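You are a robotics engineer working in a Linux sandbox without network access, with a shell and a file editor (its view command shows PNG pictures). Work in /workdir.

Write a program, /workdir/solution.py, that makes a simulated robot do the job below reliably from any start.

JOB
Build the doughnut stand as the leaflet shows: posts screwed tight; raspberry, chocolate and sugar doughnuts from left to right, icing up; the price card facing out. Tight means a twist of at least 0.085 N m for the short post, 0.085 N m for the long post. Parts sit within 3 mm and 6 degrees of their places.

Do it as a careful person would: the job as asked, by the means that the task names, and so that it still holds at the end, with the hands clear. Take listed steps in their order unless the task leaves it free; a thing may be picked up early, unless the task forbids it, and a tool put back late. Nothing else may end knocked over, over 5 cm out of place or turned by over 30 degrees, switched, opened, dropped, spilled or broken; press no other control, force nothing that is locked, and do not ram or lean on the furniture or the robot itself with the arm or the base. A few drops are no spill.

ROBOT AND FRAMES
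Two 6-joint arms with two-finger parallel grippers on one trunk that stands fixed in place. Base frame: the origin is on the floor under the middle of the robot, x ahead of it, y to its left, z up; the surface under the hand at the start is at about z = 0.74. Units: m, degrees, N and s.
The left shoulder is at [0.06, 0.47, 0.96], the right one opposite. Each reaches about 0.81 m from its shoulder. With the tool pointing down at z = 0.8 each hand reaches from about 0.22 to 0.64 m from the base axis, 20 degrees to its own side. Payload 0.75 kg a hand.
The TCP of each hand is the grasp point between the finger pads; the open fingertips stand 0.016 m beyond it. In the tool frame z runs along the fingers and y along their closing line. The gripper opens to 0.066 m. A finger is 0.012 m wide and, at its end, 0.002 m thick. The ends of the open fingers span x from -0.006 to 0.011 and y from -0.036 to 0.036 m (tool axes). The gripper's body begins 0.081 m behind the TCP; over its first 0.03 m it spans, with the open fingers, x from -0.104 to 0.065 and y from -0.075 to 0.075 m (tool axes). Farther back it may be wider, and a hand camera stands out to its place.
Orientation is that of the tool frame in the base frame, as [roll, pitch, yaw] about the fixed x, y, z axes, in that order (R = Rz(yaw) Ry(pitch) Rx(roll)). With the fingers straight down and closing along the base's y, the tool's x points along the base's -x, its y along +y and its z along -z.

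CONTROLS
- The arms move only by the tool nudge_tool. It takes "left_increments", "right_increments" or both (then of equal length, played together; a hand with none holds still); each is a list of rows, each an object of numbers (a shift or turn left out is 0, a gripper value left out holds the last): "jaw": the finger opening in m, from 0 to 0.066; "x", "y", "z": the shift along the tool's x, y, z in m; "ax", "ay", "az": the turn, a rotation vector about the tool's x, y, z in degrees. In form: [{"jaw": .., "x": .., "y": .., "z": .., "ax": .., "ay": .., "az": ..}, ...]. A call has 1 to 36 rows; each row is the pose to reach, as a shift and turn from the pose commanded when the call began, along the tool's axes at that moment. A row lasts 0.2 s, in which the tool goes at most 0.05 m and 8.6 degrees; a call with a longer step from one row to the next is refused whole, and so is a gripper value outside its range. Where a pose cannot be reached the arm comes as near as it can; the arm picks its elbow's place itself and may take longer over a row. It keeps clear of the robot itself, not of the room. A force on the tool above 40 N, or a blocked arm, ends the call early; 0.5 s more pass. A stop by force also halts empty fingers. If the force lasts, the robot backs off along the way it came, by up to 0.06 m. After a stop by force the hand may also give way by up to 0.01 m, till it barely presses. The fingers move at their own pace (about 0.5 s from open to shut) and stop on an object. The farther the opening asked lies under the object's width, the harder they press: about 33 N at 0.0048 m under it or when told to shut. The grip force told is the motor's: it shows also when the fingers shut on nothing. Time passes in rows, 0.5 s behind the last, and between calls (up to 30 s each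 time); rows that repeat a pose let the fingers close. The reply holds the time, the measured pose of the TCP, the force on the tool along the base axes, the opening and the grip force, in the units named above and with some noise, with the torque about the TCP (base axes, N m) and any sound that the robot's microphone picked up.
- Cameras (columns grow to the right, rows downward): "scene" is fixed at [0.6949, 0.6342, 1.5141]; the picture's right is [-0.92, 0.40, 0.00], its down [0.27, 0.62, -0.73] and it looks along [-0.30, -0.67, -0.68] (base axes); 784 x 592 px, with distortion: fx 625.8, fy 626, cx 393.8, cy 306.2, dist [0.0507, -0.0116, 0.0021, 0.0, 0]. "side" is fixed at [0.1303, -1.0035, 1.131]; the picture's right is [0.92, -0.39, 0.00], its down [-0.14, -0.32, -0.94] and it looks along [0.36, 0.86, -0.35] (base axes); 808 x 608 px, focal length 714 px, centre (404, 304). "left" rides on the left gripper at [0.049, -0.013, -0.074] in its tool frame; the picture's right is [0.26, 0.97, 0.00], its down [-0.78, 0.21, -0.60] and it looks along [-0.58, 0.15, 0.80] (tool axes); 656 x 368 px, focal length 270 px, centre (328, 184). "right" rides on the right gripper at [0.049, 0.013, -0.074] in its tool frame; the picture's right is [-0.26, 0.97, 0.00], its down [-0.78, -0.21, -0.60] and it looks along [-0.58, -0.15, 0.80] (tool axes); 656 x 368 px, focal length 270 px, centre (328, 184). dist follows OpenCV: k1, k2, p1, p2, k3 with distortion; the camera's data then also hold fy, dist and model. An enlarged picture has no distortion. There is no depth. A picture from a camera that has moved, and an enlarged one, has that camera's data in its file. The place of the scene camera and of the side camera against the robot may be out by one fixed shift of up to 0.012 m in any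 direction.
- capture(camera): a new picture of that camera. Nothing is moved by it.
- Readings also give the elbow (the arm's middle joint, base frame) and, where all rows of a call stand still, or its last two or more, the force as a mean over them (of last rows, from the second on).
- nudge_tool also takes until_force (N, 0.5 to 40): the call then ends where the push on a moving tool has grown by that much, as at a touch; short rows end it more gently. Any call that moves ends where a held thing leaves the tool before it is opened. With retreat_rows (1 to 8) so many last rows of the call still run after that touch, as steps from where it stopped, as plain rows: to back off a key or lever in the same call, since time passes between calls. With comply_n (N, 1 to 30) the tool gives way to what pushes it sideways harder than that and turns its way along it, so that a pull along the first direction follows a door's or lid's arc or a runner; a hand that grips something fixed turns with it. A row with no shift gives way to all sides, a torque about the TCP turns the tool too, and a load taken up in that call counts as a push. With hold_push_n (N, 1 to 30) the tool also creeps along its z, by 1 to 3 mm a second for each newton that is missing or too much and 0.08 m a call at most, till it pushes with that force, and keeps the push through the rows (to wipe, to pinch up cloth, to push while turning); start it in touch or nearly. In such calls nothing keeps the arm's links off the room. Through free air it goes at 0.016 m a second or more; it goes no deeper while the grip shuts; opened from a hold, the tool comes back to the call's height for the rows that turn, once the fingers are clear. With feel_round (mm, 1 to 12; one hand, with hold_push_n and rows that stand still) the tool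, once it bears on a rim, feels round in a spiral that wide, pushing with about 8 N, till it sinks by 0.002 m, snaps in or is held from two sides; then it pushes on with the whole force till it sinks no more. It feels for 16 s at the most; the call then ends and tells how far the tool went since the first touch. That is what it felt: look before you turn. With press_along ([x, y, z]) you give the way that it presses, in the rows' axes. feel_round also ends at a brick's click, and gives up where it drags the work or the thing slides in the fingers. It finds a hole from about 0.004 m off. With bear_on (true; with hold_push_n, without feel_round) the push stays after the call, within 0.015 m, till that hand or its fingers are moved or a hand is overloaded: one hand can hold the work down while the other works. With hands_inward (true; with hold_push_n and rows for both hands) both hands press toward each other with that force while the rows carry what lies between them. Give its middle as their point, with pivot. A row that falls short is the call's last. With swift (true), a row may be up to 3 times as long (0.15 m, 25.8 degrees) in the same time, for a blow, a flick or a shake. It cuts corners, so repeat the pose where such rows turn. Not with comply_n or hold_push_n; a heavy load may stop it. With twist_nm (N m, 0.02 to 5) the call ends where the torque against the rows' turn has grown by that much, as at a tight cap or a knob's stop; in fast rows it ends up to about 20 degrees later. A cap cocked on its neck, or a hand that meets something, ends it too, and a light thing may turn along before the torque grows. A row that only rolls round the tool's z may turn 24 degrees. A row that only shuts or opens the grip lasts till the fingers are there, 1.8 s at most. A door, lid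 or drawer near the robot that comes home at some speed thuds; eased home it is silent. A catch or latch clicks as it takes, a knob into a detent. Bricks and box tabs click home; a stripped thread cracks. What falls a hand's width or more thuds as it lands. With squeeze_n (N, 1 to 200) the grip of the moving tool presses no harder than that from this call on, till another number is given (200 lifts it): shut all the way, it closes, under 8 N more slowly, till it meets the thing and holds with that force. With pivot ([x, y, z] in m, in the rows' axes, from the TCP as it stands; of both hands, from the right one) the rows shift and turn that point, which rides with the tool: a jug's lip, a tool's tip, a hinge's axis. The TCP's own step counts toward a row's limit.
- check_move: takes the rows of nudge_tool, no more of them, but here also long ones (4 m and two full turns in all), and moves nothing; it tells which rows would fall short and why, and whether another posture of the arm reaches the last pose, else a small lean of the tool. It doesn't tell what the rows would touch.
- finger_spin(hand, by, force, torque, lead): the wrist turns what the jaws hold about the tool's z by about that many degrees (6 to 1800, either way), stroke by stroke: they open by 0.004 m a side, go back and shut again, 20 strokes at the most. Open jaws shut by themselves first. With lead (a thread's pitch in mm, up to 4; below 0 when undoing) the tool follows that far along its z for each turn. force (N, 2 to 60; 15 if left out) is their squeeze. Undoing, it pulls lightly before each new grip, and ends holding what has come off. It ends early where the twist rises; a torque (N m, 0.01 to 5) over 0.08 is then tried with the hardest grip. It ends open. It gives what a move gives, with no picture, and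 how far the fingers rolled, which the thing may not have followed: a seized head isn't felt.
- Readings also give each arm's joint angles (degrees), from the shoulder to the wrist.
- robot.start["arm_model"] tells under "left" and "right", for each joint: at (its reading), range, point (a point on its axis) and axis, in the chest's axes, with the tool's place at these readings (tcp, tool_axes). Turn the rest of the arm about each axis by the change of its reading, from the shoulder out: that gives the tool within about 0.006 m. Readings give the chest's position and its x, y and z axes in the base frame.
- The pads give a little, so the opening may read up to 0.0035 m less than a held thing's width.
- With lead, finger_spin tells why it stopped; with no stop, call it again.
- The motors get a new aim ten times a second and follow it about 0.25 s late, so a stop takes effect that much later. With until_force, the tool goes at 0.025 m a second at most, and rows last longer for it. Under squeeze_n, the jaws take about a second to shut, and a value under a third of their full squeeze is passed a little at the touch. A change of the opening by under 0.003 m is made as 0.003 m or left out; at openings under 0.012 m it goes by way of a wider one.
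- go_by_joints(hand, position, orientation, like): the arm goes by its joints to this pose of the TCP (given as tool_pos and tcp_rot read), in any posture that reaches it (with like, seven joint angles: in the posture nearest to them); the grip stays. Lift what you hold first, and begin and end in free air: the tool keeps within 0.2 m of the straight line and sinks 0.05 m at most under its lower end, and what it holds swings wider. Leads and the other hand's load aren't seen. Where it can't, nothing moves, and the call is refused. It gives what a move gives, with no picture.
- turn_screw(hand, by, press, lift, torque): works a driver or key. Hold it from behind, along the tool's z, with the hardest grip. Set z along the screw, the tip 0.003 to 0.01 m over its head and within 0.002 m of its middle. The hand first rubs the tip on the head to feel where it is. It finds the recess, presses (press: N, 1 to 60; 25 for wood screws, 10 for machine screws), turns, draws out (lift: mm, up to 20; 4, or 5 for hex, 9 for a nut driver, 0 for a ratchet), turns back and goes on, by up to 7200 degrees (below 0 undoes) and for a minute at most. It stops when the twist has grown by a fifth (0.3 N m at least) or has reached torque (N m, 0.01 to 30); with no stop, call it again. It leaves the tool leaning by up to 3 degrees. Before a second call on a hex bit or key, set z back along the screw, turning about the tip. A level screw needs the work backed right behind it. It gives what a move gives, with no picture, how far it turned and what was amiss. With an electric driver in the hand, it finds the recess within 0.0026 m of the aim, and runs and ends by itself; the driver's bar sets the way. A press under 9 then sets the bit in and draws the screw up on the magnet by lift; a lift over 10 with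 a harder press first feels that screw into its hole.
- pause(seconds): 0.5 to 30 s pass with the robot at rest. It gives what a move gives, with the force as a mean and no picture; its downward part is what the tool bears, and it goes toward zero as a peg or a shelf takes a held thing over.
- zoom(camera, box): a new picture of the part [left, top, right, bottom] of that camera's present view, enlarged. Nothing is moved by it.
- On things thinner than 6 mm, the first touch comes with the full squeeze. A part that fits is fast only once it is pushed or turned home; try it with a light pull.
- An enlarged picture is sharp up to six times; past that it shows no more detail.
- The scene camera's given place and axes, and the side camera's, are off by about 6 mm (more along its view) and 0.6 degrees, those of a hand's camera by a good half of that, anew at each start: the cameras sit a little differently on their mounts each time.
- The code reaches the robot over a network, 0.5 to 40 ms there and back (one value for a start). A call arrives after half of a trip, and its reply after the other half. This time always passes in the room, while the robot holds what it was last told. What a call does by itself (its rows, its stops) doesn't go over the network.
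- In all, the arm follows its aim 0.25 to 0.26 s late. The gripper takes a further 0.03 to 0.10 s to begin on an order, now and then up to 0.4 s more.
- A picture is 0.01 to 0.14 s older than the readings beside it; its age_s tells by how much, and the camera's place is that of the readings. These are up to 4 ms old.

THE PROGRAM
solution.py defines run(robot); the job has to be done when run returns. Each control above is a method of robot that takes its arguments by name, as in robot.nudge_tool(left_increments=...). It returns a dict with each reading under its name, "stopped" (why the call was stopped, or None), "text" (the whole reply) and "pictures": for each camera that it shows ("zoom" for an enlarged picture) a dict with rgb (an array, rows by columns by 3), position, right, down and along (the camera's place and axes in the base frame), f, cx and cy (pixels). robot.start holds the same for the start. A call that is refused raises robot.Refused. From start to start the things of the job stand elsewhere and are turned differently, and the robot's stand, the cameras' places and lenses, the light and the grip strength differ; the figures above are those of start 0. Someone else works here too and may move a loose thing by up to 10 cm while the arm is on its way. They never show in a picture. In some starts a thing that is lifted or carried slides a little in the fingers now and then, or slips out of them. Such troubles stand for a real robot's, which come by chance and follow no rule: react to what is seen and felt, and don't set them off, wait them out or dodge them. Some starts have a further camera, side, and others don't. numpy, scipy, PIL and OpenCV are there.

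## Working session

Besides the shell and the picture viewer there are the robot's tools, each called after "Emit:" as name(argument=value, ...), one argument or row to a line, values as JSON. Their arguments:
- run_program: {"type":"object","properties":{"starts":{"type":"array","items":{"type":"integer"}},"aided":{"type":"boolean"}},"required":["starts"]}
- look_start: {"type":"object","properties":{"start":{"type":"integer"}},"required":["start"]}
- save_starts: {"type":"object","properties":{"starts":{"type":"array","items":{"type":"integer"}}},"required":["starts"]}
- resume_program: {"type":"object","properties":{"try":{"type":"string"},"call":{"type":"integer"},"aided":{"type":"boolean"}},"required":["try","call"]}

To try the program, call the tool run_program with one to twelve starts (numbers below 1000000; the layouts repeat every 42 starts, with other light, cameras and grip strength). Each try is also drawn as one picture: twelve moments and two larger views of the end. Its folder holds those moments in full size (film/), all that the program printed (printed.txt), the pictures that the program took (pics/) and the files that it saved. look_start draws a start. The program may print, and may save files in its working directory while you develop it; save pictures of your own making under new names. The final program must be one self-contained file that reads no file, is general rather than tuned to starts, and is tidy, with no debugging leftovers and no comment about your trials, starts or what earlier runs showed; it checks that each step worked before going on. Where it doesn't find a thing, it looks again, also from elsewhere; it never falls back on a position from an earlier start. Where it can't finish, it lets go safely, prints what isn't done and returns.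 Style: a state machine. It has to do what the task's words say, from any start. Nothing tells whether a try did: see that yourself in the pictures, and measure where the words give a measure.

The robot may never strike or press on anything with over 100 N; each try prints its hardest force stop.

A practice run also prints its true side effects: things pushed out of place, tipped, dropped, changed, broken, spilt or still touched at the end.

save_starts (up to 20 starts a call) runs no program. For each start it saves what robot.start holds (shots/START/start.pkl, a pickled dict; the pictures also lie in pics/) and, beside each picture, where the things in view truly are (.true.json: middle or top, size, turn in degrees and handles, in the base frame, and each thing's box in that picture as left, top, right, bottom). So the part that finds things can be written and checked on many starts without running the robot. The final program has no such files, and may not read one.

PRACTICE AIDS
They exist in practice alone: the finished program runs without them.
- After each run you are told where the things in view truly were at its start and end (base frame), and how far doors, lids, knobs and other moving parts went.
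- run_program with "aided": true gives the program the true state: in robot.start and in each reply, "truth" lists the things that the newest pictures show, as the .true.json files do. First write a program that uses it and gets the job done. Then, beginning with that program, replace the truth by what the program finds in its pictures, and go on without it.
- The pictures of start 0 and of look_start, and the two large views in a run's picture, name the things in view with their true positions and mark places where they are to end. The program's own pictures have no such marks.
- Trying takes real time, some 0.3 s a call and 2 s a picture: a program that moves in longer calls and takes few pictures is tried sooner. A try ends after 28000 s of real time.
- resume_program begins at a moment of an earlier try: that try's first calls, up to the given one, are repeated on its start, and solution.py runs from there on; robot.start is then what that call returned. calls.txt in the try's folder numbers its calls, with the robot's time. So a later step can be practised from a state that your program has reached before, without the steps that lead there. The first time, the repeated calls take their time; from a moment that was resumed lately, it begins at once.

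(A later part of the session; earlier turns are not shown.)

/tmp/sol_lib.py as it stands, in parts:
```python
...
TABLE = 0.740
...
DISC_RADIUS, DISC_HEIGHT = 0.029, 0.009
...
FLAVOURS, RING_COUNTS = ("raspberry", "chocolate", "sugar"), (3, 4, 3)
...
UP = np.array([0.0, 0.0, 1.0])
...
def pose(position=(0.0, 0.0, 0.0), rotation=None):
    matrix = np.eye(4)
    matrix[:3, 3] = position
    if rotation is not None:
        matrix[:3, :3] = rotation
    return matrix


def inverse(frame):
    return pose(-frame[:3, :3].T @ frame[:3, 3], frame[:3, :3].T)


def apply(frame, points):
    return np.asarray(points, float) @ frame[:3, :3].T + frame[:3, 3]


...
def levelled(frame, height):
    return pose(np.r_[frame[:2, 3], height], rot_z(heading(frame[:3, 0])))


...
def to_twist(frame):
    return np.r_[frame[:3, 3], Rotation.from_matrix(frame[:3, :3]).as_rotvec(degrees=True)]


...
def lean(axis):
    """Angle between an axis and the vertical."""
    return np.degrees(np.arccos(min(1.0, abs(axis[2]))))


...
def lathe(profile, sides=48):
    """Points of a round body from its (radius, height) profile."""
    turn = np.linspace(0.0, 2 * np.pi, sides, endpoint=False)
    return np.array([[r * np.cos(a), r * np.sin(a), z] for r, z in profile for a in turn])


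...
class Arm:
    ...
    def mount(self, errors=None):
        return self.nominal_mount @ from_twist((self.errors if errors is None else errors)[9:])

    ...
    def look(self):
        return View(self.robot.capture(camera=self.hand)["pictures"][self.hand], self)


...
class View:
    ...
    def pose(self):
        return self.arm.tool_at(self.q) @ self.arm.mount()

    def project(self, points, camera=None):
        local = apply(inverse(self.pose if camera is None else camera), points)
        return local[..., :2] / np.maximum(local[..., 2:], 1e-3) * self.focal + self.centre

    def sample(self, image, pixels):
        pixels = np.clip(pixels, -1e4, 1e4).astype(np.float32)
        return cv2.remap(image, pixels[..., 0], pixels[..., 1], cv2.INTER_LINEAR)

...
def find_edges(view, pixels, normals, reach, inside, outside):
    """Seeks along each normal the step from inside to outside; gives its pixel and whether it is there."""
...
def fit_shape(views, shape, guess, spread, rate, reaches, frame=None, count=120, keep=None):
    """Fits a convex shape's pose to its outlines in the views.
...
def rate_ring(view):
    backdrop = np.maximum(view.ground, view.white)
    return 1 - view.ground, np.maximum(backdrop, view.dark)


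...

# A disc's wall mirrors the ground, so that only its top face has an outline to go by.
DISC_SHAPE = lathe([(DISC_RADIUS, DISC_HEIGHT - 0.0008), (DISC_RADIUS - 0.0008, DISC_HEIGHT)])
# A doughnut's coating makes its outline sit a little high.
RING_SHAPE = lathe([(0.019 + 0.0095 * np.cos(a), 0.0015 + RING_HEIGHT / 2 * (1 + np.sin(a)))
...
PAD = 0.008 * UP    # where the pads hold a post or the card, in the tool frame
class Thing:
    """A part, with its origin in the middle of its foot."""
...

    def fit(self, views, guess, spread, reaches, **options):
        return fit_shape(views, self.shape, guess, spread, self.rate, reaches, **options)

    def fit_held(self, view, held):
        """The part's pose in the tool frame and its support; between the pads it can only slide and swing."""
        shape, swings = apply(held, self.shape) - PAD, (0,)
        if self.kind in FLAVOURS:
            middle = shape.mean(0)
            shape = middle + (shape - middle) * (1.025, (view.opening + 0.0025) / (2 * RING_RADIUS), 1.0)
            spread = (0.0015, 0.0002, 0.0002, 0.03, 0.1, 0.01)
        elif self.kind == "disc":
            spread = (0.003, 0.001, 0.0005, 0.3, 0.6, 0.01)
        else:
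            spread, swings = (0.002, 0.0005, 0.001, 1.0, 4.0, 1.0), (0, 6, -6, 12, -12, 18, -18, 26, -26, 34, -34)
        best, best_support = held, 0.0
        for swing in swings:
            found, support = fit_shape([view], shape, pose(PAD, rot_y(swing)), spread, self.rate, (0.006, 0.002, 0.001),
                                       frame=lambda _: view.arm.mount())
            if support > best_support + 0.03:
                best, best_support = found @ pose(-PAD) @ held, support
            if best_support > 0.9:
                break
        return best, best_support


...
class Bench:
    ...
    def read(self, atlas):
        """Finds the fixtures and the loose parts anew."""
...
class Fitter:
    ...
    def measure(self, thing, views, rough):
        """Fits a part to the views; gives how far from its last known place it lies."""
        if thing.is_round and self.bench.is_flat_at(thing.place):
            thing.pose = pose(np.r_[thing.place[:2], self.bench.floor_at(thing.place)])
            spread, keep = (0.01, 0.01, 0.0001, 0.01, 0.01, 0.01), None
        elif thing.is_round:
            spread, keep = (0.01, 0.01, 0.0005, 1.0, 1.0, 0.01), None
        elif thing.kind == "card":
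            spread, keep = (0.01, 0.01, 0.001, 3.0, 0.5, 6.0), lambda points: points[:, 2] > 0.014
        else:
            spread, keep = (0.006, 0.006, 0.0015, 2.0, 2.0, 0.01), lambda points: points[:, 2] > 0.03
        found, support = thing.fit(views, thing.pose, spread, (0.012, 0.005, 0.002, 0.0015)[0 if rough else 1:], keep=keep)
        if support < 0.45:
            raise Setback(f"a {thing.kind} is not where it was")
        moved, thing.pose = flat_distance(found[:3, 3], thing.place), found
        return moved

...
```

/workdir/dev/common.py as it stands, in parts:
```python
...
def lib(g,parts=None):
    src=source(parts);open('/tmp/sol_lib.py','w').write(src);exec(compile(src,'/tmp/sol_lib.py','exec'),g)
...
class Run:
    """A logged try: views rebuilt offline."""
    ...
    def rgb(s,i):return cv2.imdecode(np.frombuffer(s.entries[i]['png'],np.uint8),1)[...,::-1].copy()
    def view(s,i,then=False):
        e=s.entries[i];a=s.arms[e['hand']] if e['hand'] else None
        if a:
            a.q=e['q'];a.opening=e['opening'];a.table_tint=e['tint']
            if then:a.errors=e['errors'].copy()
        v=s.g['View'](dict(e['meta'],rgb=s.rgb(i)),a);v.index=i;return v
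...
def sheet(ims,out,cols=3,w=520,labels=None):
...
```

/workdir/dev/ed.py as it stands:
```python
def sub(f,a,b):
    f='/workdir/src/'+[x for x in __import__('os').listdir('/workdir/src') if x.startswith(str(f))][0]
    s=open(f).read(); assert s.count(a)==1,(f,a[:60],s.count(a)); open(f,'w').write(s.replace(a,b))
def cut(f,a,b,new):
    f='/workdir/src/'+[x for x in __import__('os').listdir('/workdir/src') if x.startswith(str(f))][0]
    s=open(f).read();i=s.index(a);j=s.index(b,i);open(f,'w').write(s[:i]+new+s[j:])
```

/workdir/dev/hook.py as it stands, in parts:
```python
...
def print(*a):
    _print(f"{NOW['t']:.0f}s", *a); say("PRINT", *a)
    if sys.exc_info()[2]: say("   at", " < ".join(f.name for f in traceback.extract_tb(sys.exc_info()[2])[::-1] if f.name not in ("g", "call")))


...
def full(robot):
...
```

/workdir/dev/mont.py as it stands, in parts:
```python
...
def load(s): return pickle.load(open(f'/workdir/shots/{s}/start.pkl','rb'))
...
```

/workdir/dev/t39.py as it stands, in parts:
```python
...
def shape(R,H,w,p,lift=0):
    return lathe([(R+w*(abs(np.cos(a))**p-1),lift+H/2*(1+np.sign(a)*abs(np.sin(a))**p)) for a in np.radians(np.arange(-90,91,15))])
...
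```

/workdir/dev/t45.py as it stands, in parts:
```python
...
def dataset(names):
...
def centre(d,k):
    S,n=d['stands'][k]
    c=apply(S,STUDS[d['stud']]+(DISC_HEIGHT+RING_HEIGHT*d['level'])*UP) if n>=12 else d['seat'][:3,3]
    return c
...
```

```bash
cd /workdir && for r in 14 17 24 25; do echo "== $r"; grep -B4 -m2 "PRINT Setback" runs/035_start$r/trace.txt | cut -c1-200; done; cat dev/common.py dev/show.py dev/ed.py
```

```text
== 14
276s c169 v43 == call 169 DISCS
276s c169 v43 ferry
280s c171 v44 pick left disc [648. 132. 740.] tilt 38 az -30
283s c173 v45    fit disc  [-4.8  1.6  0.  -0.  -0.  -0. ] s0.42
283s c173 v45 PRINT Setback in DISCS: a disc is not where it was
--
342s c216 v64 == call 216 DISCS
342s c216 v64 ferry
353s c219 v65 pick left disc [648. 132. 740.] tilt 38 az -30
356s c221 v66    fit disc  [-5.   1.3  0.  -0.  -0.   0. ] s0.42
356s c221 v66 PRINT Setback in DISCS: a disc is not where it was
== 17
253s c155 v43 == call 155 DISCS
253s c155 v43 ferry
256s c157 v44 pick left disc [556.  64. 740.] tilt 30 az -40
260s c159 v45    fit disc  [-4.2  5.9  0.  -0.  -0.   0. ] s0.41
260s c159 v45 PRINT Setback in DISCS: a disc is not where it was
--
317s c201 v64 == call 201 DISCS
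317s c201 v64 ferry
332s c204 v65 pick left disc [556.  64. 740.] tilt 30 az -40
335s c206 v66    fit disc  [-4.4  5.9  0.  -0.  -0.  -0. ] s0.42
335s c206 v66 PRINT Setback in DISCS: a disc is not where it was
== 24
208s c134 v42 ferry
212s c136 v43 pick left disc [708. 320. 740.] tilt 30 az -10
216s c138 v44    fit disc  [-2.9  4.5  0.  -0.  -0.  -0. ] s0.46
217s c140 v45    fit disc  [-1.2  0.5  0.  -0.  -0.   0. ] s0.43
217s c140 v45 PRINT Setback in DISCS: a disc is not where it was
--
275s c182 v64 == call 182 DISCS
275s c182 v64 ferry
286s c185 v65 pick left disc [708. 324. 740.] tilt 30 az -10
290s c187 v66    fit disc  [-2.1  0.8 -0.  -0.  -0.  -0. ] s0.44
290s c187 v66 PRINT Setback in DISCS: a disc is not where it was
== 25
298s c182 v48 == call 182 DISCS
298s c182 v48 ferry
301s c184 v49 pick left disc [648.  60. 740.] tilt 45 az -30
305s c186 v50    fit disc  [-4.3  3.5  0.  -0.  -0.   0. ] s0.38
305s c186 v50 PRINT Setback in DISCS: a disc is not where it was
--
364s c228 v69 == call 228 DISCS
364s c228 v69 ferry
376s c231 v70 pick left disc [652.  60. 740.] tilt 45 az -30
380s c233 v71    fit disc  [-7.8  3.5  0.  -0.  -0.  -0. ] s0.38
380s c233 v71 PRINT Setback in DISCS: a disc is not where it was
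import glob,pickle,sys,json,os
import numpy as np
np.set_printoptions(precision=2,suppress=True,linewidth=200)
def source(parts=None):
    return ''.join(open(f).read() for f in sorted(glob.glob('/workdir/src/*.py')) if parts is None or int(os.path.basename(f)[:2])<=parts)
def lib(g,parts=None):
    src=source(parts);open('/tmp/sol_lib.py','w').write(src);exec(compile(src,'/tmp/sol_lib.py','exec'),g)
class Stub:
    class Refused(Exception):pass
    def __init__(s,n):s.start=pickle.load(open(f'/workdir/shots/{n}/start.pkl','rb'))
TRUTH=pickle.load(open('/workdir/dev/truth.pkl','rb'))

import cv2
class Run:
    """A logged try: views rebuilt offline."""
    def __init__(s,path,g,own_errors=True):
        s.path=path if '/' in path else f'/workdir/runs/{path}' if os.path.isdir(f'/workdir/runs/{path}') else sorted(glob.glob(f'/workdir/runs/{path}*'))[-1]
        s.log=pickle.load(open(s.path+'/log.pkl','rb'));s.n=int(s.path.split('start')[-1]);s.g=g
        s.robot=Stub(s.n%42 if s.n%42<32 else 0)
        s.entries=[e for e in s.log if e['kind']=='view'];s.notes=[e for e in s.log if e['kind']=='note'];s.calls=[e for e in s.log if e['kind']=='call']
        s.arms={h:g['Arm'](s.robot,h) for h in('left','right')}
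        for h,a in s.arms.items():
            es=[e for e in s.entries if e['hand']==h]
            if es:a.errors=es[-1]['errors'].copy()
    def rgb(s,i):return cv2.imdecode(np.frombuffer(s.entries[i]['png'],np.uint8),1)[...,::-1].copy()
    def view(s,i,then=False):
        e=s.entries[i];a=s.arms[e['hand']] if e['hand'] else None
        if a:
            a.q=e['q'];a.opening=e['opening'];a.table_tint=e['tint']
            if then:a.errors=e['errors'].copy()
        v=s.g['View'](dict(e['meta'],rgb=s.rgb(i)),a);v.index=i;return v
    def tagged(s,tag):return [e['index'] for e in s.entries if e['tag']==tag]
def sheet(ims,out,cols=3,w=520,labels=None):
    res=[]
    for k,im in enumerate(ims):
        im=np.asarray(im)
        if im.ndim==2:im=np.dstack([np.clip(im*255 if im.dtype!=np.uint8 else im,0,255).astype(np.uint8)]*3)
        im=cv2.resize(im[...,::-1].copy(),(w,int(im.shape[0]*w/im.shape[1])),interpolation=cv2.INTER_AREA if im.shape[1]>w else cv2.INTER_CUBIC)
        cv2.putText(im,str(labels[k] if labels else k),(4,14),0,0.5,(0,255,255),1);res.append(im)
    rows=[]
    for i in range(0,len(res),cols):
        r=res[i:i+cols];h=max(x.shape[0] for x in r)
        rows.append(np.hstack([np.pad(x,((0,h-x.shape[0]),(0,0),(0,0))) for x in r]+[np.zeros((h,w,3),np.uint8)]*(cols-len(r))))
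    cv2.imwrite('/workdir/out/'+out,np.vstack(rows))
# show.py run cols width idx|a-b|tag ...
from common import *
lib(globals())
r=Run(sys.argv[1],globals());idx=[]
for a in sys.argv[4:]:
    if a[0].isdigit():
        p=a.split('-');idx+=list(range(int(p[0]),int(p[-1])+1))
    else:idx+=r.tagged(a)
idx=[i for i in idx if i<len(r.entries)]
sheet([r.rgb(i) for i in idx],'a.png',int(sys.argv[2]),int(sys.argv[3]),[f"{i} {r.entries[i]['tag']}" for i in idx])
def sub(f,a,b):
    f='/workdir/src/'+[x for x in __import__('os').listdir('/workdir/src') if x.startswith(str(f))][0]
    s=open(f).read(); assert s.count(a)==1,(f,a[:60],s.count(a)); open(f,'w').write(s.replace(a,b))
def cut(f,a,b,new):
    f='/workdir/src/'+[x for x in __import__('os').listdir('/workdir/src') if x.startswith(str(f))][0]
    s=open(f).read();i=s.index(a);j=s.index(b,i);open(f,'w').write(s[:i]+new+s[j:])
```

```bash
cd /workdir/dev && cat > t46.py <<'E'
from common import *
lib(globals())
ims=[];lab=[]
for name,i in (('035_start14',45),('035_start17',45),('035_start24',45),('035_start25',50)):
    r=Run(name,globals());v=r.view(i)
    n=[n for n in r.notes if n.get('what')=='fit' and n['views'][-1]==i][0]
    im=v.rgb.copy();S=3
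    p=v.project(apply(n['found'],DISC_SHAPE));c=p.mean(0).astype(int)
    x0,y0=max(c[0]-110,0),max(c[1]-80,0)
    im=cv2.resize(im[y0:y0+160,x0:x0+220],None,fx=S,fy=S,interpolation=cv2.INTER_CUBIC)
    for q in p[::2]:cv2.circle(im,tuple(np.rint((q-(x0,y0)+.5)*S-.5).astype(int)),1,(255,0,0),-1)
    t=Thing('disc',n['guess'])
    for sp in ((.01,.01,.0001,.01,.01,.01),(.01,.01,.0005,1,1,.01),(.01,.01,.003,.01,.01,.01),(.01,.01,.005,3,3,.01)):
        f,s=t.fit([v],n['guess'],sp,(0.012,0.005,0.002,0.0015));print(name,sp,to_twist(inverse(n['guess'])@f)*[1e3,1e3,1e3,1,1,1],round(s,2))
    ims.append(im);lab.append(name)
sheet(ims,'a.png',2,600,lab)
E
python3 t46.py
```

```text
035_start14 (0.01, 0.01, 0.0001, 0.01, 0.01, 0.01) [-4.85  1.56  0.04 -0.   -0.   -0.  ] 0.42
035_start14 (0.01, 0.01, 0.0005, 1, 1, 0.01) [-1.83  0.31 -0.18 -2.38 -4.79  0.  ] 0.85
035_start14 (0.01, 0.01, 0.003, 0.01, 0.01, 0.01) [-11.21   4.41   7.08  -0.    -0.     0.  ] 0.59
035_start14 (0.01, 0.01, 0.005, 3, 3, 0.01) [-1.07 -0.08 -0.79 -2.7  -5.22  0.  ] 0.87
035_start17 (0.01, 0.01, 0.0001, 0.01, 0.01, 0.01) [-4.24  5.88  0.   -0.   -0.    0.  ] 0.41
035_start17 (0.01, 0.01, 0.0005, 1, 1, 0.01) [-1.91  4.26  0.07 -3.45 -4.92  0.  ] 0.87
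035_start17 (0.01, 0.01, 0.003, 0.01, 0.01, 0.01) [-9.17  8.86  7.52 -0.   -0.    0.  ] 0.59
035_start17 (0.01, 0.01, 0.005, 3, 3, 0.01) [-1.24  3.81 -0.62 -3.83 -5.51 -0.  ] 0.88
035_start24 (0.01, 0.01, 0.0001, 0.01, 0.01, 0.01) [-1.15  0.47  0.05  0.   -0.    0.  ] 0.43
035_start24 (0.01, 0.01, 0.0005, 1, 1, 0.01) [ 1.75 -0.03 -0.48 -0.4  -5.04 -0.  ] 0.84
035_start24 (0.01, 0.01, 0.003, 0.01, 0.01, 0.01) [-4.82  0.34  4.64 -0.   -0.    0.  ] 0.59
035_start24 (0.01, 0.01, 0.005, 3, 3, 0.01) [ 3.4  -0.12 -1.79 -0.48 -6.47 -0.  ] 0.9
035_start25 (0.01, 0.01, 0.0001, 0.01, 0.01, 0.01) [-4.31  3.52  0.01 -0.   -0.    0.  ] 0.38
035_start25 (0.01, 0.01, 0.0005, 1, 1, 0.01) [-0.3   2.27  0.11 -2.36 -5.03 -0.  ] 0.83
035_start25 (0.01, 0.01, 0.003, 0.01, 0.01, 0.01) [-14.8    8.64   8.59  -0.    -0.    -0.  ] 0.55
035_start25 (0.01, 0.01, 0.005, 3, 3, 0.01) [ 0.83  1.76 -0.53 -2.58 -5.52 -0.  ] 0.86
```

View /workdir/out/a.png

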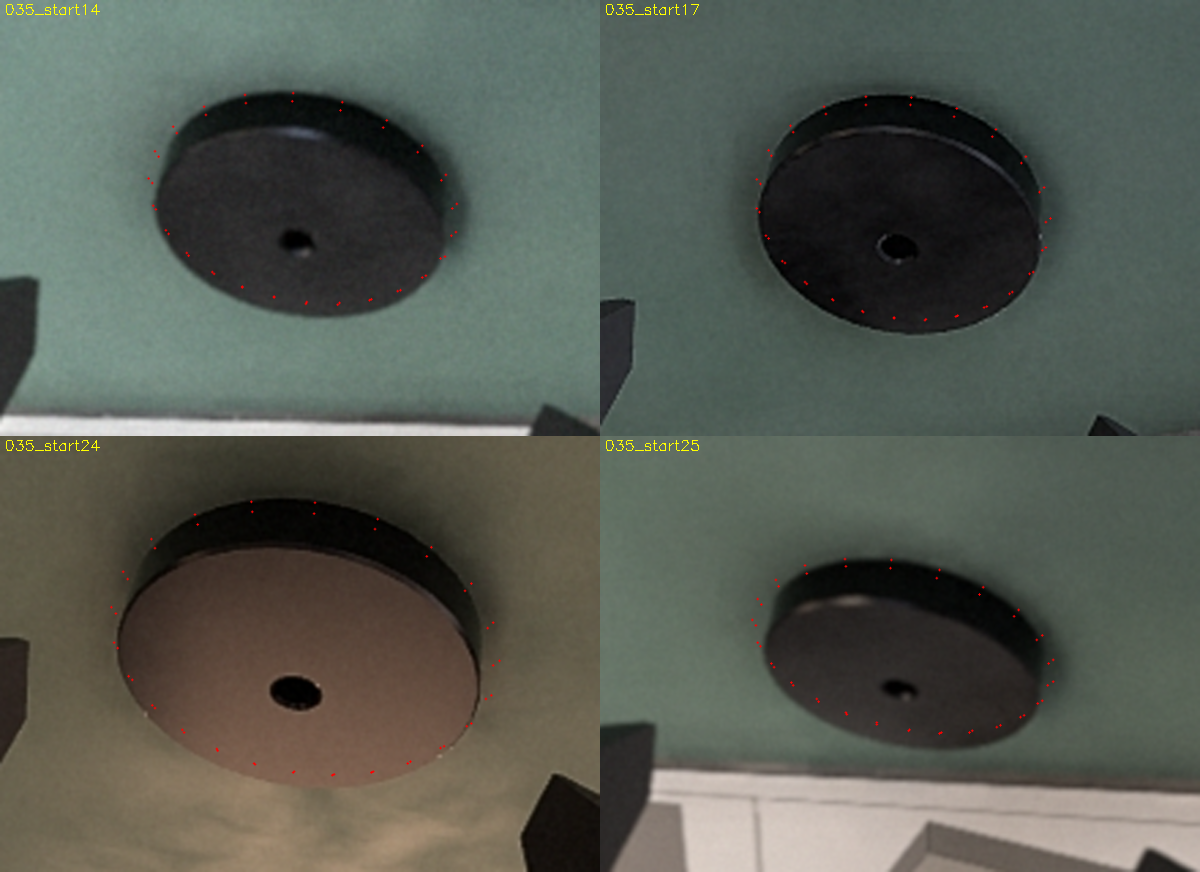

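```bash
cd /workdir/dev && cat > t47.py <<'E'
from common import *
lib(globals())
FULL=lathe([(DISC_RADIUS,0.0005),(DISC_RADIUS,DISC_HEIGHT-0.0008),(DISC_RADIUS-0.0008,DISC_HEIGHT)])
def hole(v,f,cam=None):
    g=np.arange(-.009,.009,.0001);G=np.stack(np.meshgrid(g,g,indexing='ij'),-1)
    P=np.dstack([G,np.full(G.shape[:2],DISC_HEIGHT)])
    im=np.log(v.sample(v.smooth.mean(2),v.project(apply(f,P),cam))+5)
    r=np.linalg.norm(G,axis=-1);k=(r<.0028)/(r<.0028).sum()-((r>.0042)&(r<.0056))/((r>.0042)&(r<.0056)).sum()
    c=cv2.filter2D(im,-1,k[30:-29,30:-29].astype(np.float32));i=np.unravel_index(c.argmin(),c.shape)
    return apply(f,P[i]),-c.min()
rows=[]
for path in sorted(glob.glob('/workdir/runs/03[345]_*')):
    r=Run(path,globals());seen=set()
    for n in r.notes:
        if n.get('what')=='fit' and n['thing']=='disc' and not n['held']:
            key=tuple(np.round(n['guess'][:2,3],2))+(n['reaches'][0],)
            if key in seen:continue
            seen.add(key)
            v=r.view(n['views'][-1]);g=levelled(n['guess'],TABLE)
            if abs(n['guess'][2,3]-TABLE)>.003:continue
            sp=(.01,.01,.0001,.01,.01,.01);res=[]
            for shape,keep in((DISC_SHAPE,None),(FULL,None),(FULL,lambda p:p[:,2]>.007)):
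                res.append(fit_shape([v],shape,g,sp,rate_disc,(0.012,0.005,0.002,0.0015),keep=keep))
            h,q=hole(v,res[2][0]);look=h-v.pose[:3,3];ang=lean(-look);d=look[:2]/np.linalg.norm(look[:2])
            rows.append([ang,q]+[x for f,s in res for x in(1e3*(f[:2,3]-h[:2])@d,1e3*np.cross(d,f[:2,3]-h[:2]),s)])
R=np.array(rows);pickle.dump(R,open('/tmp/R.pkl','wb'));print(len(R),(R[:,1]>.25).sum())
for lo,hi in((0,20),(20,30),(30,40),(40,50),(50,80)):
    m=(R[:,0]>=lo)&(R[:,0]<hi)&(R[:,1]>.25)
    if m.any():print(lo,hi,m.sum(),'mean',R[m,2:].mean(0),'\n       sd',R[m,2:].std(0),'min s',R[m][:,[4,7,10]].min(0))
print('min support',np.sort(R[:,10])[:8])
E
time python3 t47.py 2>&1 | grep -v Deprec | tail -20
```

```text
  rows.append([ang,q]+[x for f,s in res for x in(1e3*(f[:2,3]-h[:2])@d,1e3*np.cross(d,f[:2,3]-h[:2]),s)])
140 133
min support [0.   0.   0.   0.6  0.63 0.7  0.74 0.75]
real	0m14.509s
user	0m13.767s
sys	0m0.861s
```

```bash
cd /workdir/dev && python3 - <<'E'
from common import *
R=pickle.load(open('/tmp/R.pkl','rb'))
ang=180-R[:,0] if R[:,0].mean()>90 else R[:,0]
print(np.percentile(ang,[0,25,50,75,100]))
for lo,hi in((0,20),(20,30),(30,40),(40,50),(50,80)):
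    m=(ang>=lo)&(ang<hi)&(R[:,1]>.25)&(R[:,10]>0)
    if m.any():print(lo,hi,m.sum(),'mean',R[m,2:].mean(0),'\n       sd',R[m,2:].std(0),'min s',R[m][:,[4,7,10]].min(0))
E
```

```text
[81.13 81.61 83.48 83.91 86.65]
```

```bash
cd /workdir/dev && sed -i 's/ang=lean(-look)/ang=lean(look\/np.linalg.norm(look))/' t47.py && python3 -W ignore t47.py; cat ../src/20_*
```

```text
140 133
0 20 42 mean [ 0.55 -0.02  0.94  0.99 -0.    0.89  0.47  0.02  0.97] 
       sd [1.46 1.4  0.05 1.51 1.41 0.1  1.44 1.39 0.06] min s [0.79 0.64 0.8 ]
20 30 58 mean [ 0.44 -0.09  0.89  0.96 -0.08  0.79  0.18 -0.06  0.95] 
       sd [1.08 0.37 0.11 1.24 0.38 0.13 0.98 0.34 0.1 ] min s [0.5  0.51 0.6 ]
30 40 12 mean [ 0.01  0.01  0.75  0.87 -0.    0.84  0.44 -0.05  0.97] 
       sd [1.19 0.2  0.13 0.72 0.26 0.14 0.52 0.17 0.05] min s [0.49 0.53 0.84]
40 50 7 mean [-4.16 -0.08  0.48  1.46  0.07  0.83  0.25 -0.14  0.95] 
       sd [0.91 0.19 0.08 0.43 0.31 0.2  0.51 0.28 0.09] min s [0.41 0.42 0.75]
50 80 14 mean [-6.32  0.15  0.41  1.61  0.23  0.92  0.25  0.11  0.95] 
       sd [1.27 0.19 0.02 0.46 0.26 0.07 0.52 0.21 0.05] min s [0.37 0.74 0.84]
min support [0.   0.   0.   0.6  0.63 0.7  0.74 0.75]
# ---------------------------------------------------------------- geometry
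def rot_y(degrees):
    c, s = np.cos(np.radians(degrees)), np.sin(np.radians(degrees))
    return np.array([[c, 0.0, s], [0.0, 1.0, 0.0], [-s, 0.0, c]])


def rot_z(degrees):
    c, s = np.cos(np.radians(degrees)), np.sin(np.radians(degrees))
    return np.array([[c, -s, 0.0], [s, c, 0.0], [0.0, 0.0, 1.0]])


def pose(position=(0.0, 0.0, 0.0), rotation=None):
    matrix = np.eye(4)
    matrix[:3, 3] = position
    if rotation is not None:
        matrix[:3, :3] = rotation
    return matrix


def inverse(frame):
    return pose(-frame[:3, :3].T @ frame[:3, 3], frame[:3, :3].T)


def apply(frame, points):
    return np.asarray(points, float) @ frame[:3, :3].T + frame[:3, 3]


def shifted(frame, shift):
    return pose(frame[:3, 3] + shift, frame[:3, :3])


def levelled(frame, height):
    return pose(np.r_[frame[:2, 3], height], rot_z(heading(frame[:3, 0])))


def from_twist(twist):
    """Pose from a shift (m) and a rotation vector (degrees)."""
    return pose(twist[:3], cv2.Rodrigues(np.radians(np.asarray(twist[3:6], float)))[0])


def to_twist(frame):
    return np.r_[frame[:3, 3], Rotation.from_matrix(frame[:3, :3]).as_rotvec(degrees=True)]


def heading(vector):
    return np.degrees(np.arctan2(vector[1], vector[0]))


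def wrap(degrees):
    return (degrees + 180.0) % 360.0 - 180.0


def lean(axis):
    """Angle between an axis and the vertical."""
    return np.degrees(np.arccos(min(1.0, abs(axis[2]))))


def flat_distance(a, b):
    return np.linalg.norm(np.asarray(a)[..., :2] - np.asarray(b)[..., :2], axis=-1)


def tool_rotation(azimuth, tilt=0.0):
    """Fingers down, leaning by tilt towards azimuth, closing level and across it."""
    return rot_z(azimuth) @ rot_y(180.0 - tilt)


def lathe(profile, sides=48):
    """Points of a round body from its (radius, height) profile."""
    turn = np.linspace(0.0, 2 * np.pi, sides, endpoint=False)
    return np.array([[r * np.cos(a), r * np.sin(a), z] for r, z in profile for a in turn])


def block(low, high, step=np.inf):
    """Points on the surface of a box, at most step apart."""
    axes = [np.linspace(a, b, max(2, int(np.ceil((b - a) / step)) + 1)) for a, b in zip(low, high)]
    points = np.stack(np.meshgrid(*axes, indexing="ij"), -1).reshape(-1, 3)
    return points[(np.isclose(points, low) | np.isclose(points, high)).any(1)]
```

```bash
cd /workdir/dev && cat > e.py <<'E'
from ed import *
sub(58,'''# A disc's wall mirrors the ground, so that only its top face has an outline to go by.
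DISC_SHAPE = lathe([(DISC_RADIUS, DISC_HEIGHT - 0.0008), (DISC_RADIUS - 0.0008, DISC_HEIGHT)])
''','''DISC_SHAPE = lathe([(DISC_RADIUS, 0.0), (DISC_RADIUS, DISC_HEIGHT - 0.0008), (DISC_RADIUS - 0.0008, DISC_HEIGHT)])
''')
sub(58,'''    def fit(self, views, guess, spread, reaches, **options):
        return fit_shape(views, self.shape, guess, spread, self.rate, reaches, **options)
''','''    def is_clear(self, points):
        """Which points have an outline to go by: a disc's wall mirrors the ground, and holders hide a part's foot."""
        return points[:, 2] > (-1.0 if self.kind in FLAVOURS else {"disc": 0.007, "card": 0.014}.get(self.kind, 0.03))

    def fit(self, views, guess, spread, reaches):
        return fit_shape(views, self.shape, guess, spread, self.rate, reaches, keep=self.is_clear)
''')
sub(58,'''shape, swings = apply(held, self.shape) - PAD, (0,)''','''shape, swings, keep = apply(held, self.shape) - PAD, (0,), None''')
sub(58,'''            spread = (0.003, 0.001, 0.0005, 0.3, 0.6, 0.01)
''','''            spread, keep = (0.003, 0.001, 0.0005, 0.3, 0.6, 0.01), lambda points: self.is_clear(apply(inverse(held), points + PAD))
''')
sub(58,'''frame=lambda _: view.arm.mount())''','''frame=lambda _: view.arm.mount(), keep=keep)''')
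cut(70,'''            spread, keep = (0.01, 0.01, 0.0001''','''        if support < 0.45''','''            spread = (0.01, 0.01, 0.0001, 0.01, 0.01, 0.01)
        elif thing.is_round:
            spread = (0.01, 0.01, 0.0005, 1.0, 1.0, 0.01)
        elif thing.kind == "card":
            spread = (0.01, 0.01, 0.001, 3.0, 0.5, 6.0)
        else:
            spread = (0.006, 0.006, 0.0015, 2.0, 2.0, 0.01)
        found, support = thing.fit(views, thing.pose, spread, (0.012, 0.005, 0.002, 0.0015)[0 if rough else 1:])
''')
E
python3 e.py && cat > t48.py <<'E'
from common import *
lib(globals())
exec(open('t47.py').read().split('rows=[]')[0].split('lib(globals())')[1])
rows=[]
for path in sorted(glob.glob('/workdir/runs/03[345]_*')):
    r=Run(path,globals())
    for n in r.notes:
        if n.get('what')=='fit' and n['thing']=='disc' and n['held']:
            v=r.view(n['views'][-1]);t=Thing('disc',np.eye(4))
            f,s=t.fit_held(v,n['guess']);h,q=hole(v,f,v.arm.mount())
            o=apply(n['found'],(0,0,DISC_HEIGHT));c=apply(f,(0,0,DISC_HEIGHT))
            rows.append([lean(n['guess'][:3,2]),q,*(1e3*(o-h)@f[:3,:3]@f[:3,:3].T)[:2],n['support'],*(1e3*(c-h))[:2],s,n['tag']=='pick'])
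R=np.array(rows);print(len(R))
for tag in(1,0):
  for lo,hi in((0,15),(15,32),(32,60)):
    m=(R[:,0]>=lo)&(R[:,0]<hi)&(R[:,1]>.25)&(R[:,-1]==tag)
    if m.any():print(tag,lo,hi,m.sum(),'median',np.median(R[m,2:8],0),'mad',1.5*np.median(abs(R[m,2:8]-np.median(R[m,2:8],0)),0),'min s',R[m][:,[4,7]].min(0))
E
python3 -W ignore t48.py
```

```text
117
1 0 15 51 median [ 0.49 -1.51  1.    0.4  -1.5   1.  ] mad [0.56 0.71 0.   0.6  0.6  0.  ] min s [0.72 0.82]
1 15 32 5 median [ 3.73 -0.44  0.91  3.47  0.1   0.9 ] mad [0.89 0.6  0.02 0.58 0.45 0.11] min s [0.63 0.46]
1 32 60 1 median [ 3.68 -0.56  0.91  4.25 -0.2   0.95] mad [0. 0. 0. 0. 0. 0.] min s [0.91 0.95]
0 0 15 54 median [-6.12  0.55  0.95 -6.3   0.5   1.  ] mad [1.94 3.3  0.07 1.73 3.15 0.  ] min s [0.74 0.7 ]
```

```bash
cd /workdir/dev && cat t44.py t45.py && python3 show.py 035_start16 4 400 ringD && cp ../out/a.png ../out/b.png
```

```text
from common import *
lib(globals())
def ring_records(r):
    """per ring: note, views by tag, truths by tag"""
    out=[];last=None;pend=None
    for e in r.log:
        if e['kind']=='call' and e['name']=='capture':last=e['truth']
        if e['kind']=='view' and e['tag']=='ringA':out.append(dict(v={},t={}))
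        if e['kind']=='view' and e['tag'][:4]=='ring':out[-1]['v'][e['tag'][4]]=e['index'];out[-1]['t'][e['tag'][4]]=last
        if e.get('what')=='ring':out[-1].update(e)
    return out
def true_stand(r):
    """mean of the true stud places from base, discs and posts, per ring time"""
    def f(truth):
        b=[t for t in truth if 'base' in t['name']]
        return b and pose(np.r_[b[0]['centre'][:2],MARBLE],rot_z(b[0]['yaw']))
    return f
def near(truth,word,p,dz=0.03):
    c=[t for t in truth if word in t['name'] and flat_distance(t['centre'],p)<0.012 and abs(t['centre'][2]-p[2])<dz]
    return max(c,key=lambda t:t['centre'][2]) if c else None
if __name__=='__main__':
  for name in sys.argv[1:]:
    r=Run(name,globals());print(name)
    for R in ring_records(r):
        B=[true_stand(r)(t) for t in R['t'].values()];B=[b for b in B if len(b)]
        if not B:print('nobase');continue
        stud=apply(B[0],STUDS[R['stud']]);ref=[stud[:2]]
        for t in R['t'].values():
            for w,z in(('disc',.772),('post',.82)):
                x=near(t,w,np.r_[stud[:2],z])
                if x:ref.append(x['centre'][:2])
        ref=np.unique(np.round(ref,5),axis=0).mean(0)
        v=r.view(R['v']['A'],True);T=v.arm.tool_at(v.q);y=T[:2,1]/np.linalg.norm(T[:2,1]);x=np.array([y[1],-y[0]]);x*=np.sign(x@T[:2,0])
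        z=.7875+.021*R['level'];o=f"s{R['stud']}k{R['level']} {v.arm.hand[0]}{lean(T[:3,2]):3.0f} ok{int(R['ok'])}"
        for k in 'ABCD':
            t=k in R['t'] and near(R['t'][k],R['kind_'],np.r_[ref,z+.01],.025)
            if t:d=(np.array(t['centre'][:2])-ref)*1e3;o+=f" |{k} {d@x:4.1f} {d@y:4.1f} z{(t['centre'][2]-z)*1e3:3.0f} t{t['tilt']:2.0f}"
            else:o+=f" |{k}         -         "
        S=fit_veins(v,R['stand'],[e for e in r.notes if e['what']=='bench'][-1]['veins'],(0.004,0.004,0.001,0.01,0.01,0.4))
        d=((T@R['held'])[:2,3]-apply(S[0],STUDS[R['stud']])[:2])*1e3
        print(o,f"| seen {d@x:4.1f} {d@y:4.1f} n{S[1]}")
from t44 import *
import os
def dataset(names):
    out=[]
    for name in names:
        r=Run(name,globals());veins=[e for e in r.notes if e['what']=='bench'][-1]['veins'];RR=ring_records(r);recs=[]
        for R in RR:
            B=[true_stand(r)(t) for t in R['t'].values()];B=[b for b in B if len(b)]
            stud=apply(B[0],STUDS[R['stud']]);ref=[stud[:2]]
            for t in R['t'].values():
                for w,z in(('disc',.772),('post',.82)):
                    x=near(t,w,np.r_[stud[:2],z])
                    if x:ref.append(x['centre'][:2])
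            ref=np.unique(np.round(ref,5),axis=0).mean(0)
            t=near(R['t']['C'],R['kind_'],np.r_[ref,.7875+.021*R['level']+.01],.025)
            d=dict(kind=R['kind_'],stud=R['stud'],level=R['level'],true=np.array(t['centre'][:2])-ref,yaw=t['yaw'],size=t['size'],name=name,seat=R['seat'],views={},stands={})
            for k in R['v']:
                v=r.view(R['v'][k],True);import copy;v.arm=copy.copy(v.arm)
                S,n=fit_veins(v,R['stand'],veins,(0.004,0.004,0.001,0.01,0.01,0.4))
                d['views'][k]=v;d['stands'][k]=(S,n)
            out.append(d)
    return out
def axes(v):
    T=v.arm.tool_at(v.q);y=T[:2,1]/np.linalg.norm(T[:2,1]);x=np.array([y[1],-y[0]]);x*=np.sign(x@T[:2,0]);return np.array([x,y])
def centre(d,k):
    S,n=d['stands'][k]
    c=apply(S,STUDS[d['stud']]+(DISC_HEIGHT+RING_HEIGHT*d['level'])*UP) if n>=12 else d['seat'][:3,3]
    return c
if __name__=='__main__':
    D=dataset(['034_start14','034_start17','034_start20','034_start22']);print({(d['kind'],tuple(d['size'])) for d in D})
    ims=[]
    for k in 'BC':
      for mode in ('all','far'):
        E=[]
        for d in D:
            v=d['views'][k];c=centre(d,k);away=(c-v.pose[:3,3])*(1,1,0);away/=np.linalg.norm(away)
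            keep=None if mode=='all' else (lambda p:p@away>-0.012)
            f,s=Thing(d['kind'],pose(c)).fit([v],pose(c),(0.003,0.003,0.0001,.01,.01,.01),(0.005,0.002,0.0015),keep=keep)
            e=axes(v)@((f[:2,3]-c[:2])-d['true'])*1e3;E.append([*e,s,FLAVOURS.index(d['kind'])])
        E=np.array(E)
        print(k,mode,' | '.join(f"{FLAVOURS[j][:4]} m{E[E[:,3]==j,:2].mean(0)} sd{E[E[:,3]==j,:2].std(0)} s{E[E[:,3]==j,2].mean():.2f}" for j in range(3)),'max',np.abs(E[:,:2]).max(0))
```

View /workdir/out/b.png

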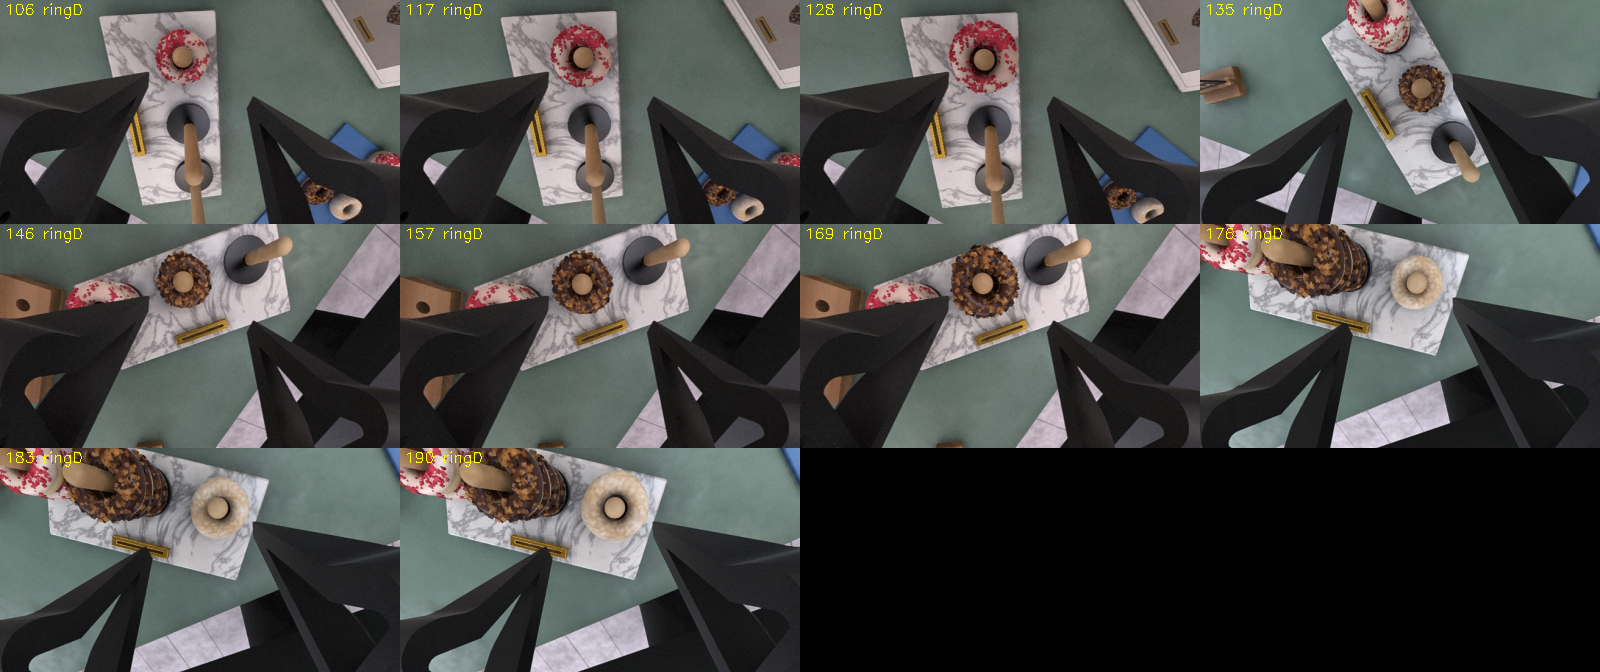

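```bash
cd /workdir/dev && python3 t44.py 035_start16 035_start26 && cat > t49.py <<'E'
from t45 import *
def radial(v,c,kind,reach=0.006,n=90):
    a=np.arange(n)*2*np.pi/n;u=np.column_stack([np.cos(a),np.sin(a),0*a]);mid=c+0.0115*UP
    p=v.project(mid+0.0275*u);q=v.project(mid+0.0285*u);nn=q-p;s=np.linalg.norm(nn,axis=1);nn/=s[:,None]
    ins,out=rate_ring(v)
    ins=1-np.maximum(v.ground,v.white) if kind!='sugar' else v.warm
    hits,good=find_edges(v,p,nn,reach*1e3*s.mean(),ins,out)
    good&=v.sample(v.open,p[None])[0]>.99
    rho=np.sum((hits-p)*nn,1)/s
    A=np.column_stack([1+0*a,np.cos(a),np.sin(a),np.cos(2*a),np.sin(2*a)])
    x=least_squares(lambda x:np.r_[(A@x-rho)[good],x[3:]/1.5],np.zeros(5),loss='cauchy',f_scale=1.0).x
    return x,good,hits,np.abs(A@x-rho)<1.2
if __name__=='__main__':
    D=dataset(sys.argv[1:]);ims=[];lab=[]
    for d in D:
        if 'D' not in d['views']:continue
        v=d['views']['D'];c=centre(d,'D');x,good,hits,inl=radial(v,c,d['kind'])
        print(d['name'][-2:],d['kind'][:4],d['level'],'n',d['stands']['D'][1],'true',d['true']*1e3,'err',x[1:3]-d['true']*1e3,'r0 %.1f oval %.1f'%(x[0],np.hypot(*x[3:])),good.sum(),(good&inl).sum(),'cam',(v.pose[:3,3]-c)*1e3)
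        m=v.project(c+.01*UP).astype(int);S=2;im=np.pad(v.rgb,((80,80),(80,80),(0,0)))[m[1]:m[1]+160,m[0]:m[0]+160];im=cv2.resize(im,None,fx=S,fy=S,interpolation=cv2.INTER_CUBIC)
        for h,k in zip(hits[good],inl[good]):cv2.circle(im,tuple(np.rint((h-m+80+.5)*S-.5).astype(int)),1,(0,255,0) if k else (0,0,255),-1)
        ims.append(im)
    sheet(ims[:20],'a.png',5,320)
E
python3 t49.py 035_start16 035_start26
```

```text
035_start16
s0k0 l 10 ok1 |A -0.7 -0.5 z 11 t 1 |B         -          |C -1.7 -0.1 z -0 t 0 |D -1.7 -0.1 z -0 t 0 | seen -0.1 -0.7 n23
s0k1 l 10 ok0 |A  1.1 -2.0 z  4 t 1 |B         -          |C  1.1 -2.0 z -0 t 0 |D  1.1 -2.0 z -0 t 0 | seen  0.4 -1.3 n28
s0k2 l 10 ok1 |A  0.7 -0.5 z  4 t 2 |B         -          |C -0.5  0.1 z -1 t 0 |D -0.5  0.1 z -1 t 0 | seen -0.1  0.6 n35
s1k0 r 30 ok1 |A -0.5 -0.7 z 21 t 0 |B         -          |C -0.3  0.2 z -0 t 0 |D -0.3  0.2 z -0 t 0 | seen -0.3  0.0 n6
s1k1 l 10 ok1 |A  0.2 -0.6 z  8 t 1 |B         -          |C -0.8 -0.6 z -0 t 0 |D -0.8 -0.6 z -0 t 0 | seen -0.2  0.2 n63
s1k2 l 11 ok1 |A  1.4  0.0 z  2 t 1 |B         -          |C  1.4  0.0 z -1 t 0 |D  1.4  0.0 z -1 t 0 | seen  0.4 -0.4 n38
s1k3 l 11 ok1 |A  1.9 -1.2 z  2 t 1 |B         -          |C  1.2 -1.9 z -1 t 0 |D  1.2 -1.9 z -1 t 0 | seen -0.2 -0.7 n23
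s2k0 r  1 ok1 |A -1.1  1.0 z  8 t 1 |B         -          |C -1.1  1.0 z -0 t 0 |D -1.1  1.0 z -0 t 0 | seen -0.7  0.7 n55
s2k1 r  0 ok0 |A  3.3  0.6 z  4 t 0 |B         -          |C  2.5  1.1 z -0 t 0 |D  2.5  1.1 z -0 t 0 | seen  2.2  0.1 n57
s2k2 r 11 ok0 |A  0.6 -0.1 z  3 t 1 |B         -          |C  0.6 -0.1 z -1 t 0 |D  0.6 -0.1 z -1 t 0 | seen -0.5 -0.4 n41
035_start26
s0k0 l 20 ok0 |A  1.4  0.5 z  5 t 1 |B         -          |C  0.6  1.1 z -0 t 0 |D  0.6  1.1 z -0 t 0 | seen  0.5  1.1 n17
s0k1 l 10 ok1 |A  1.4  0.5 z  4 t 1 |B         -          |C  0.6  1.2 z -0 t 0 |D  0.6  1.2 z -0 t 0 | seen  0.3  1.0 n20
s0k2 l 10 ok1 |A  3.5 -0.1 z  4 t 0 |B         -          |C  2.8  0.6 z -1 t 0 |D  2.8  0.6 z -1 t 0 | seen  0.1  0.1 n40
s1k0 l 29 ok1 |A  0.5  1.2 z 15 t 0 |B         -          |C  0.5  1.2 z -0 t 0 |D  0.5  1.2 z -0 t 0 | seen  0.4  0.1 n30
s1k1 l 20 ok0 |A  2.5  0.8 z  2 t 1 |B         -          |C  2.0 -0.0 z -0 t 0 |D  2.0 -0.0 z -0 t 0 | seen  2.2  1.1 n9
s1k2 l 11 ok0 |A  0.4  1.0 z  4 t 5 |B         -          |C -1.0  0.9 z -1 t 0 |D -1.0  0.9 z -1 t 0 | seen -0.4  0.7 n12
s1k3 l 11 ok0 |A  1.2  0.3 z  3 t 1 |B         -          |C  0.4  1.0 z -1 t 0 |D  0.4  1.0 z -1 t 0 | seen  0.5  0.7 n10
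s2k0 l 10 ok1 |A -0.1 -1.0 z 11 t 0 |B         -          |C -0.1 -1.0 z -0 t 0 |D -0.1 -1.0 z -0 t 0 | seen  0.7  0.5 n12
s2k1 l 10 ok1 |A  1.5  0.3 z  4 t 1 |B         -          |C  1.5  0.3 z -0 t 0 |D  1.5  0.3 z -0 t 0 | seen  1.2 -0.1 n14
s2k2 l 10 ok1 |A  1.4  0.5 z  3 t 0 |B         -          |C  1.4  0.5 z -1 t 0 |D  1.4  0.5 z -1 t 0 | seen  0.3 -1.1 n12
16 rasp 0 n 104 true [-0.74 -1.48] err [0.87 1.43] r0 1.2 oval 0.4 90 79 cam [ -0.32  -0.88 202.62]
16 rasp 1 n 93 true [-1.74  1.52] err [1.15 0.23] r0 1.3 oval 0.4 90 73 cam [ -0.17  -0.88 181.45]
16 rasp 2 n 90 true [ 0.26 -0.48] err [0.97 0.65] r0 1.6 oval 0.2 89 76 cam [  0.51   0.06 157.91]
16 choc 0 n 133 true [-0.17  0.36] err [ 0.56 -0.37] r0 1.4 oval 0.4 90 76 cam [ -0.61  -0.18 219.67]
16 choc 1 n 102 true [ 0.83 -0.64] err [ 0.07 -0.1 ] r0 1.4 oval 0.5 90 74 cam [ -1.16   1.03 200.69]
16 choc 2 n 91 true [-0.17  1.36] err [ 0.44 -0.57] r0 1.5 oval 0.4 90 76 cam [ -1.35  -0.77 180.85]
16 choc 3 n 77 true [-2.17 -0.64] err [1.11 0.64] r0 1.6 oval 0.4 90 78 cam [ -1.05  -0.03 158.96]
16 suga 0 n 103 true [-0.23  1.45] err [ 0.36 -0.34] r0 0.7 oval 0.5 90 88 cam [  0.39  -0.6  200.36]
16 suga 1 n 97 true [-2.23 -1.55] err [0.46 0.74] r0 0.8 oval 0.4 90 81 cam [  0.8    0.35 179.7 ]
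16 suga 2 n 92 true [-0.23 -0.55] err [0.57 0.91] r0 1.0 oval 0.4 90 86 cam [ -0.    -0.98 159.18]
26 rasp 0 n 114 true [0.3  1.26] err [-0.65 -0.02] r0 1.3 oval 0.2 90 76 cam [  1.63   1.07 200.05]
26 rasp 1 n 111 true [0.3  1.26] err [ 0.69 -1.72] r0 1.2 oval 0.1 86 61 cam [  0.55   0.95 180.41]
26 rasp 2 n 97 true [-1.7   2.26] err [ 1.02 -0.31] r0 1.6 oval 0.5 86 64 cam [  1.75   2.82 158.43]
26 choc 0 n 72 true [1.31 0.  ] err [ 0.65 -1.27] r0 1.4 oval 0.3 90 74 cam [  0.03  -0.67 220.42]
26 choc 1 n 66 true [-1.69  1.  ] err [ 0.58 -0.19] r0 1.6 oval 0.6 90 74 cam [  2.24  -2.26 201.41]
26 choc 2 n 51 true [1.31 0.  ] err [ 0.26 -0.12] r0 1.7 oval 0.2 90 77 cam [  0.29   0.33 178.22]
26 choc 3 n 42 true [0.31 1.  ] err [-0.56 -0.46] r0 1.7 oval 0.3 90 79 cam [ -0.47  -1.46 157.67]
26 suga 0 n 82 true [-0.68  0.74] err [ 1.23 -0.48] r0 0.8 oval 0.4 90 84 cam [  1.15  -2.13 199.8 ]
26 suga 1 n 77 true [1.32 0.74] err [-0.43  0.55] r0 0.6 oval 0.4 90 79 cam [ -1.06  -2.63 176.72]
26 suga 2 n 72 true [1.32 0.74] err [-0.46 -0.23] r0 0.9 oval 0.5 90 77 cam [ -0.    -1.03 158.22]
```

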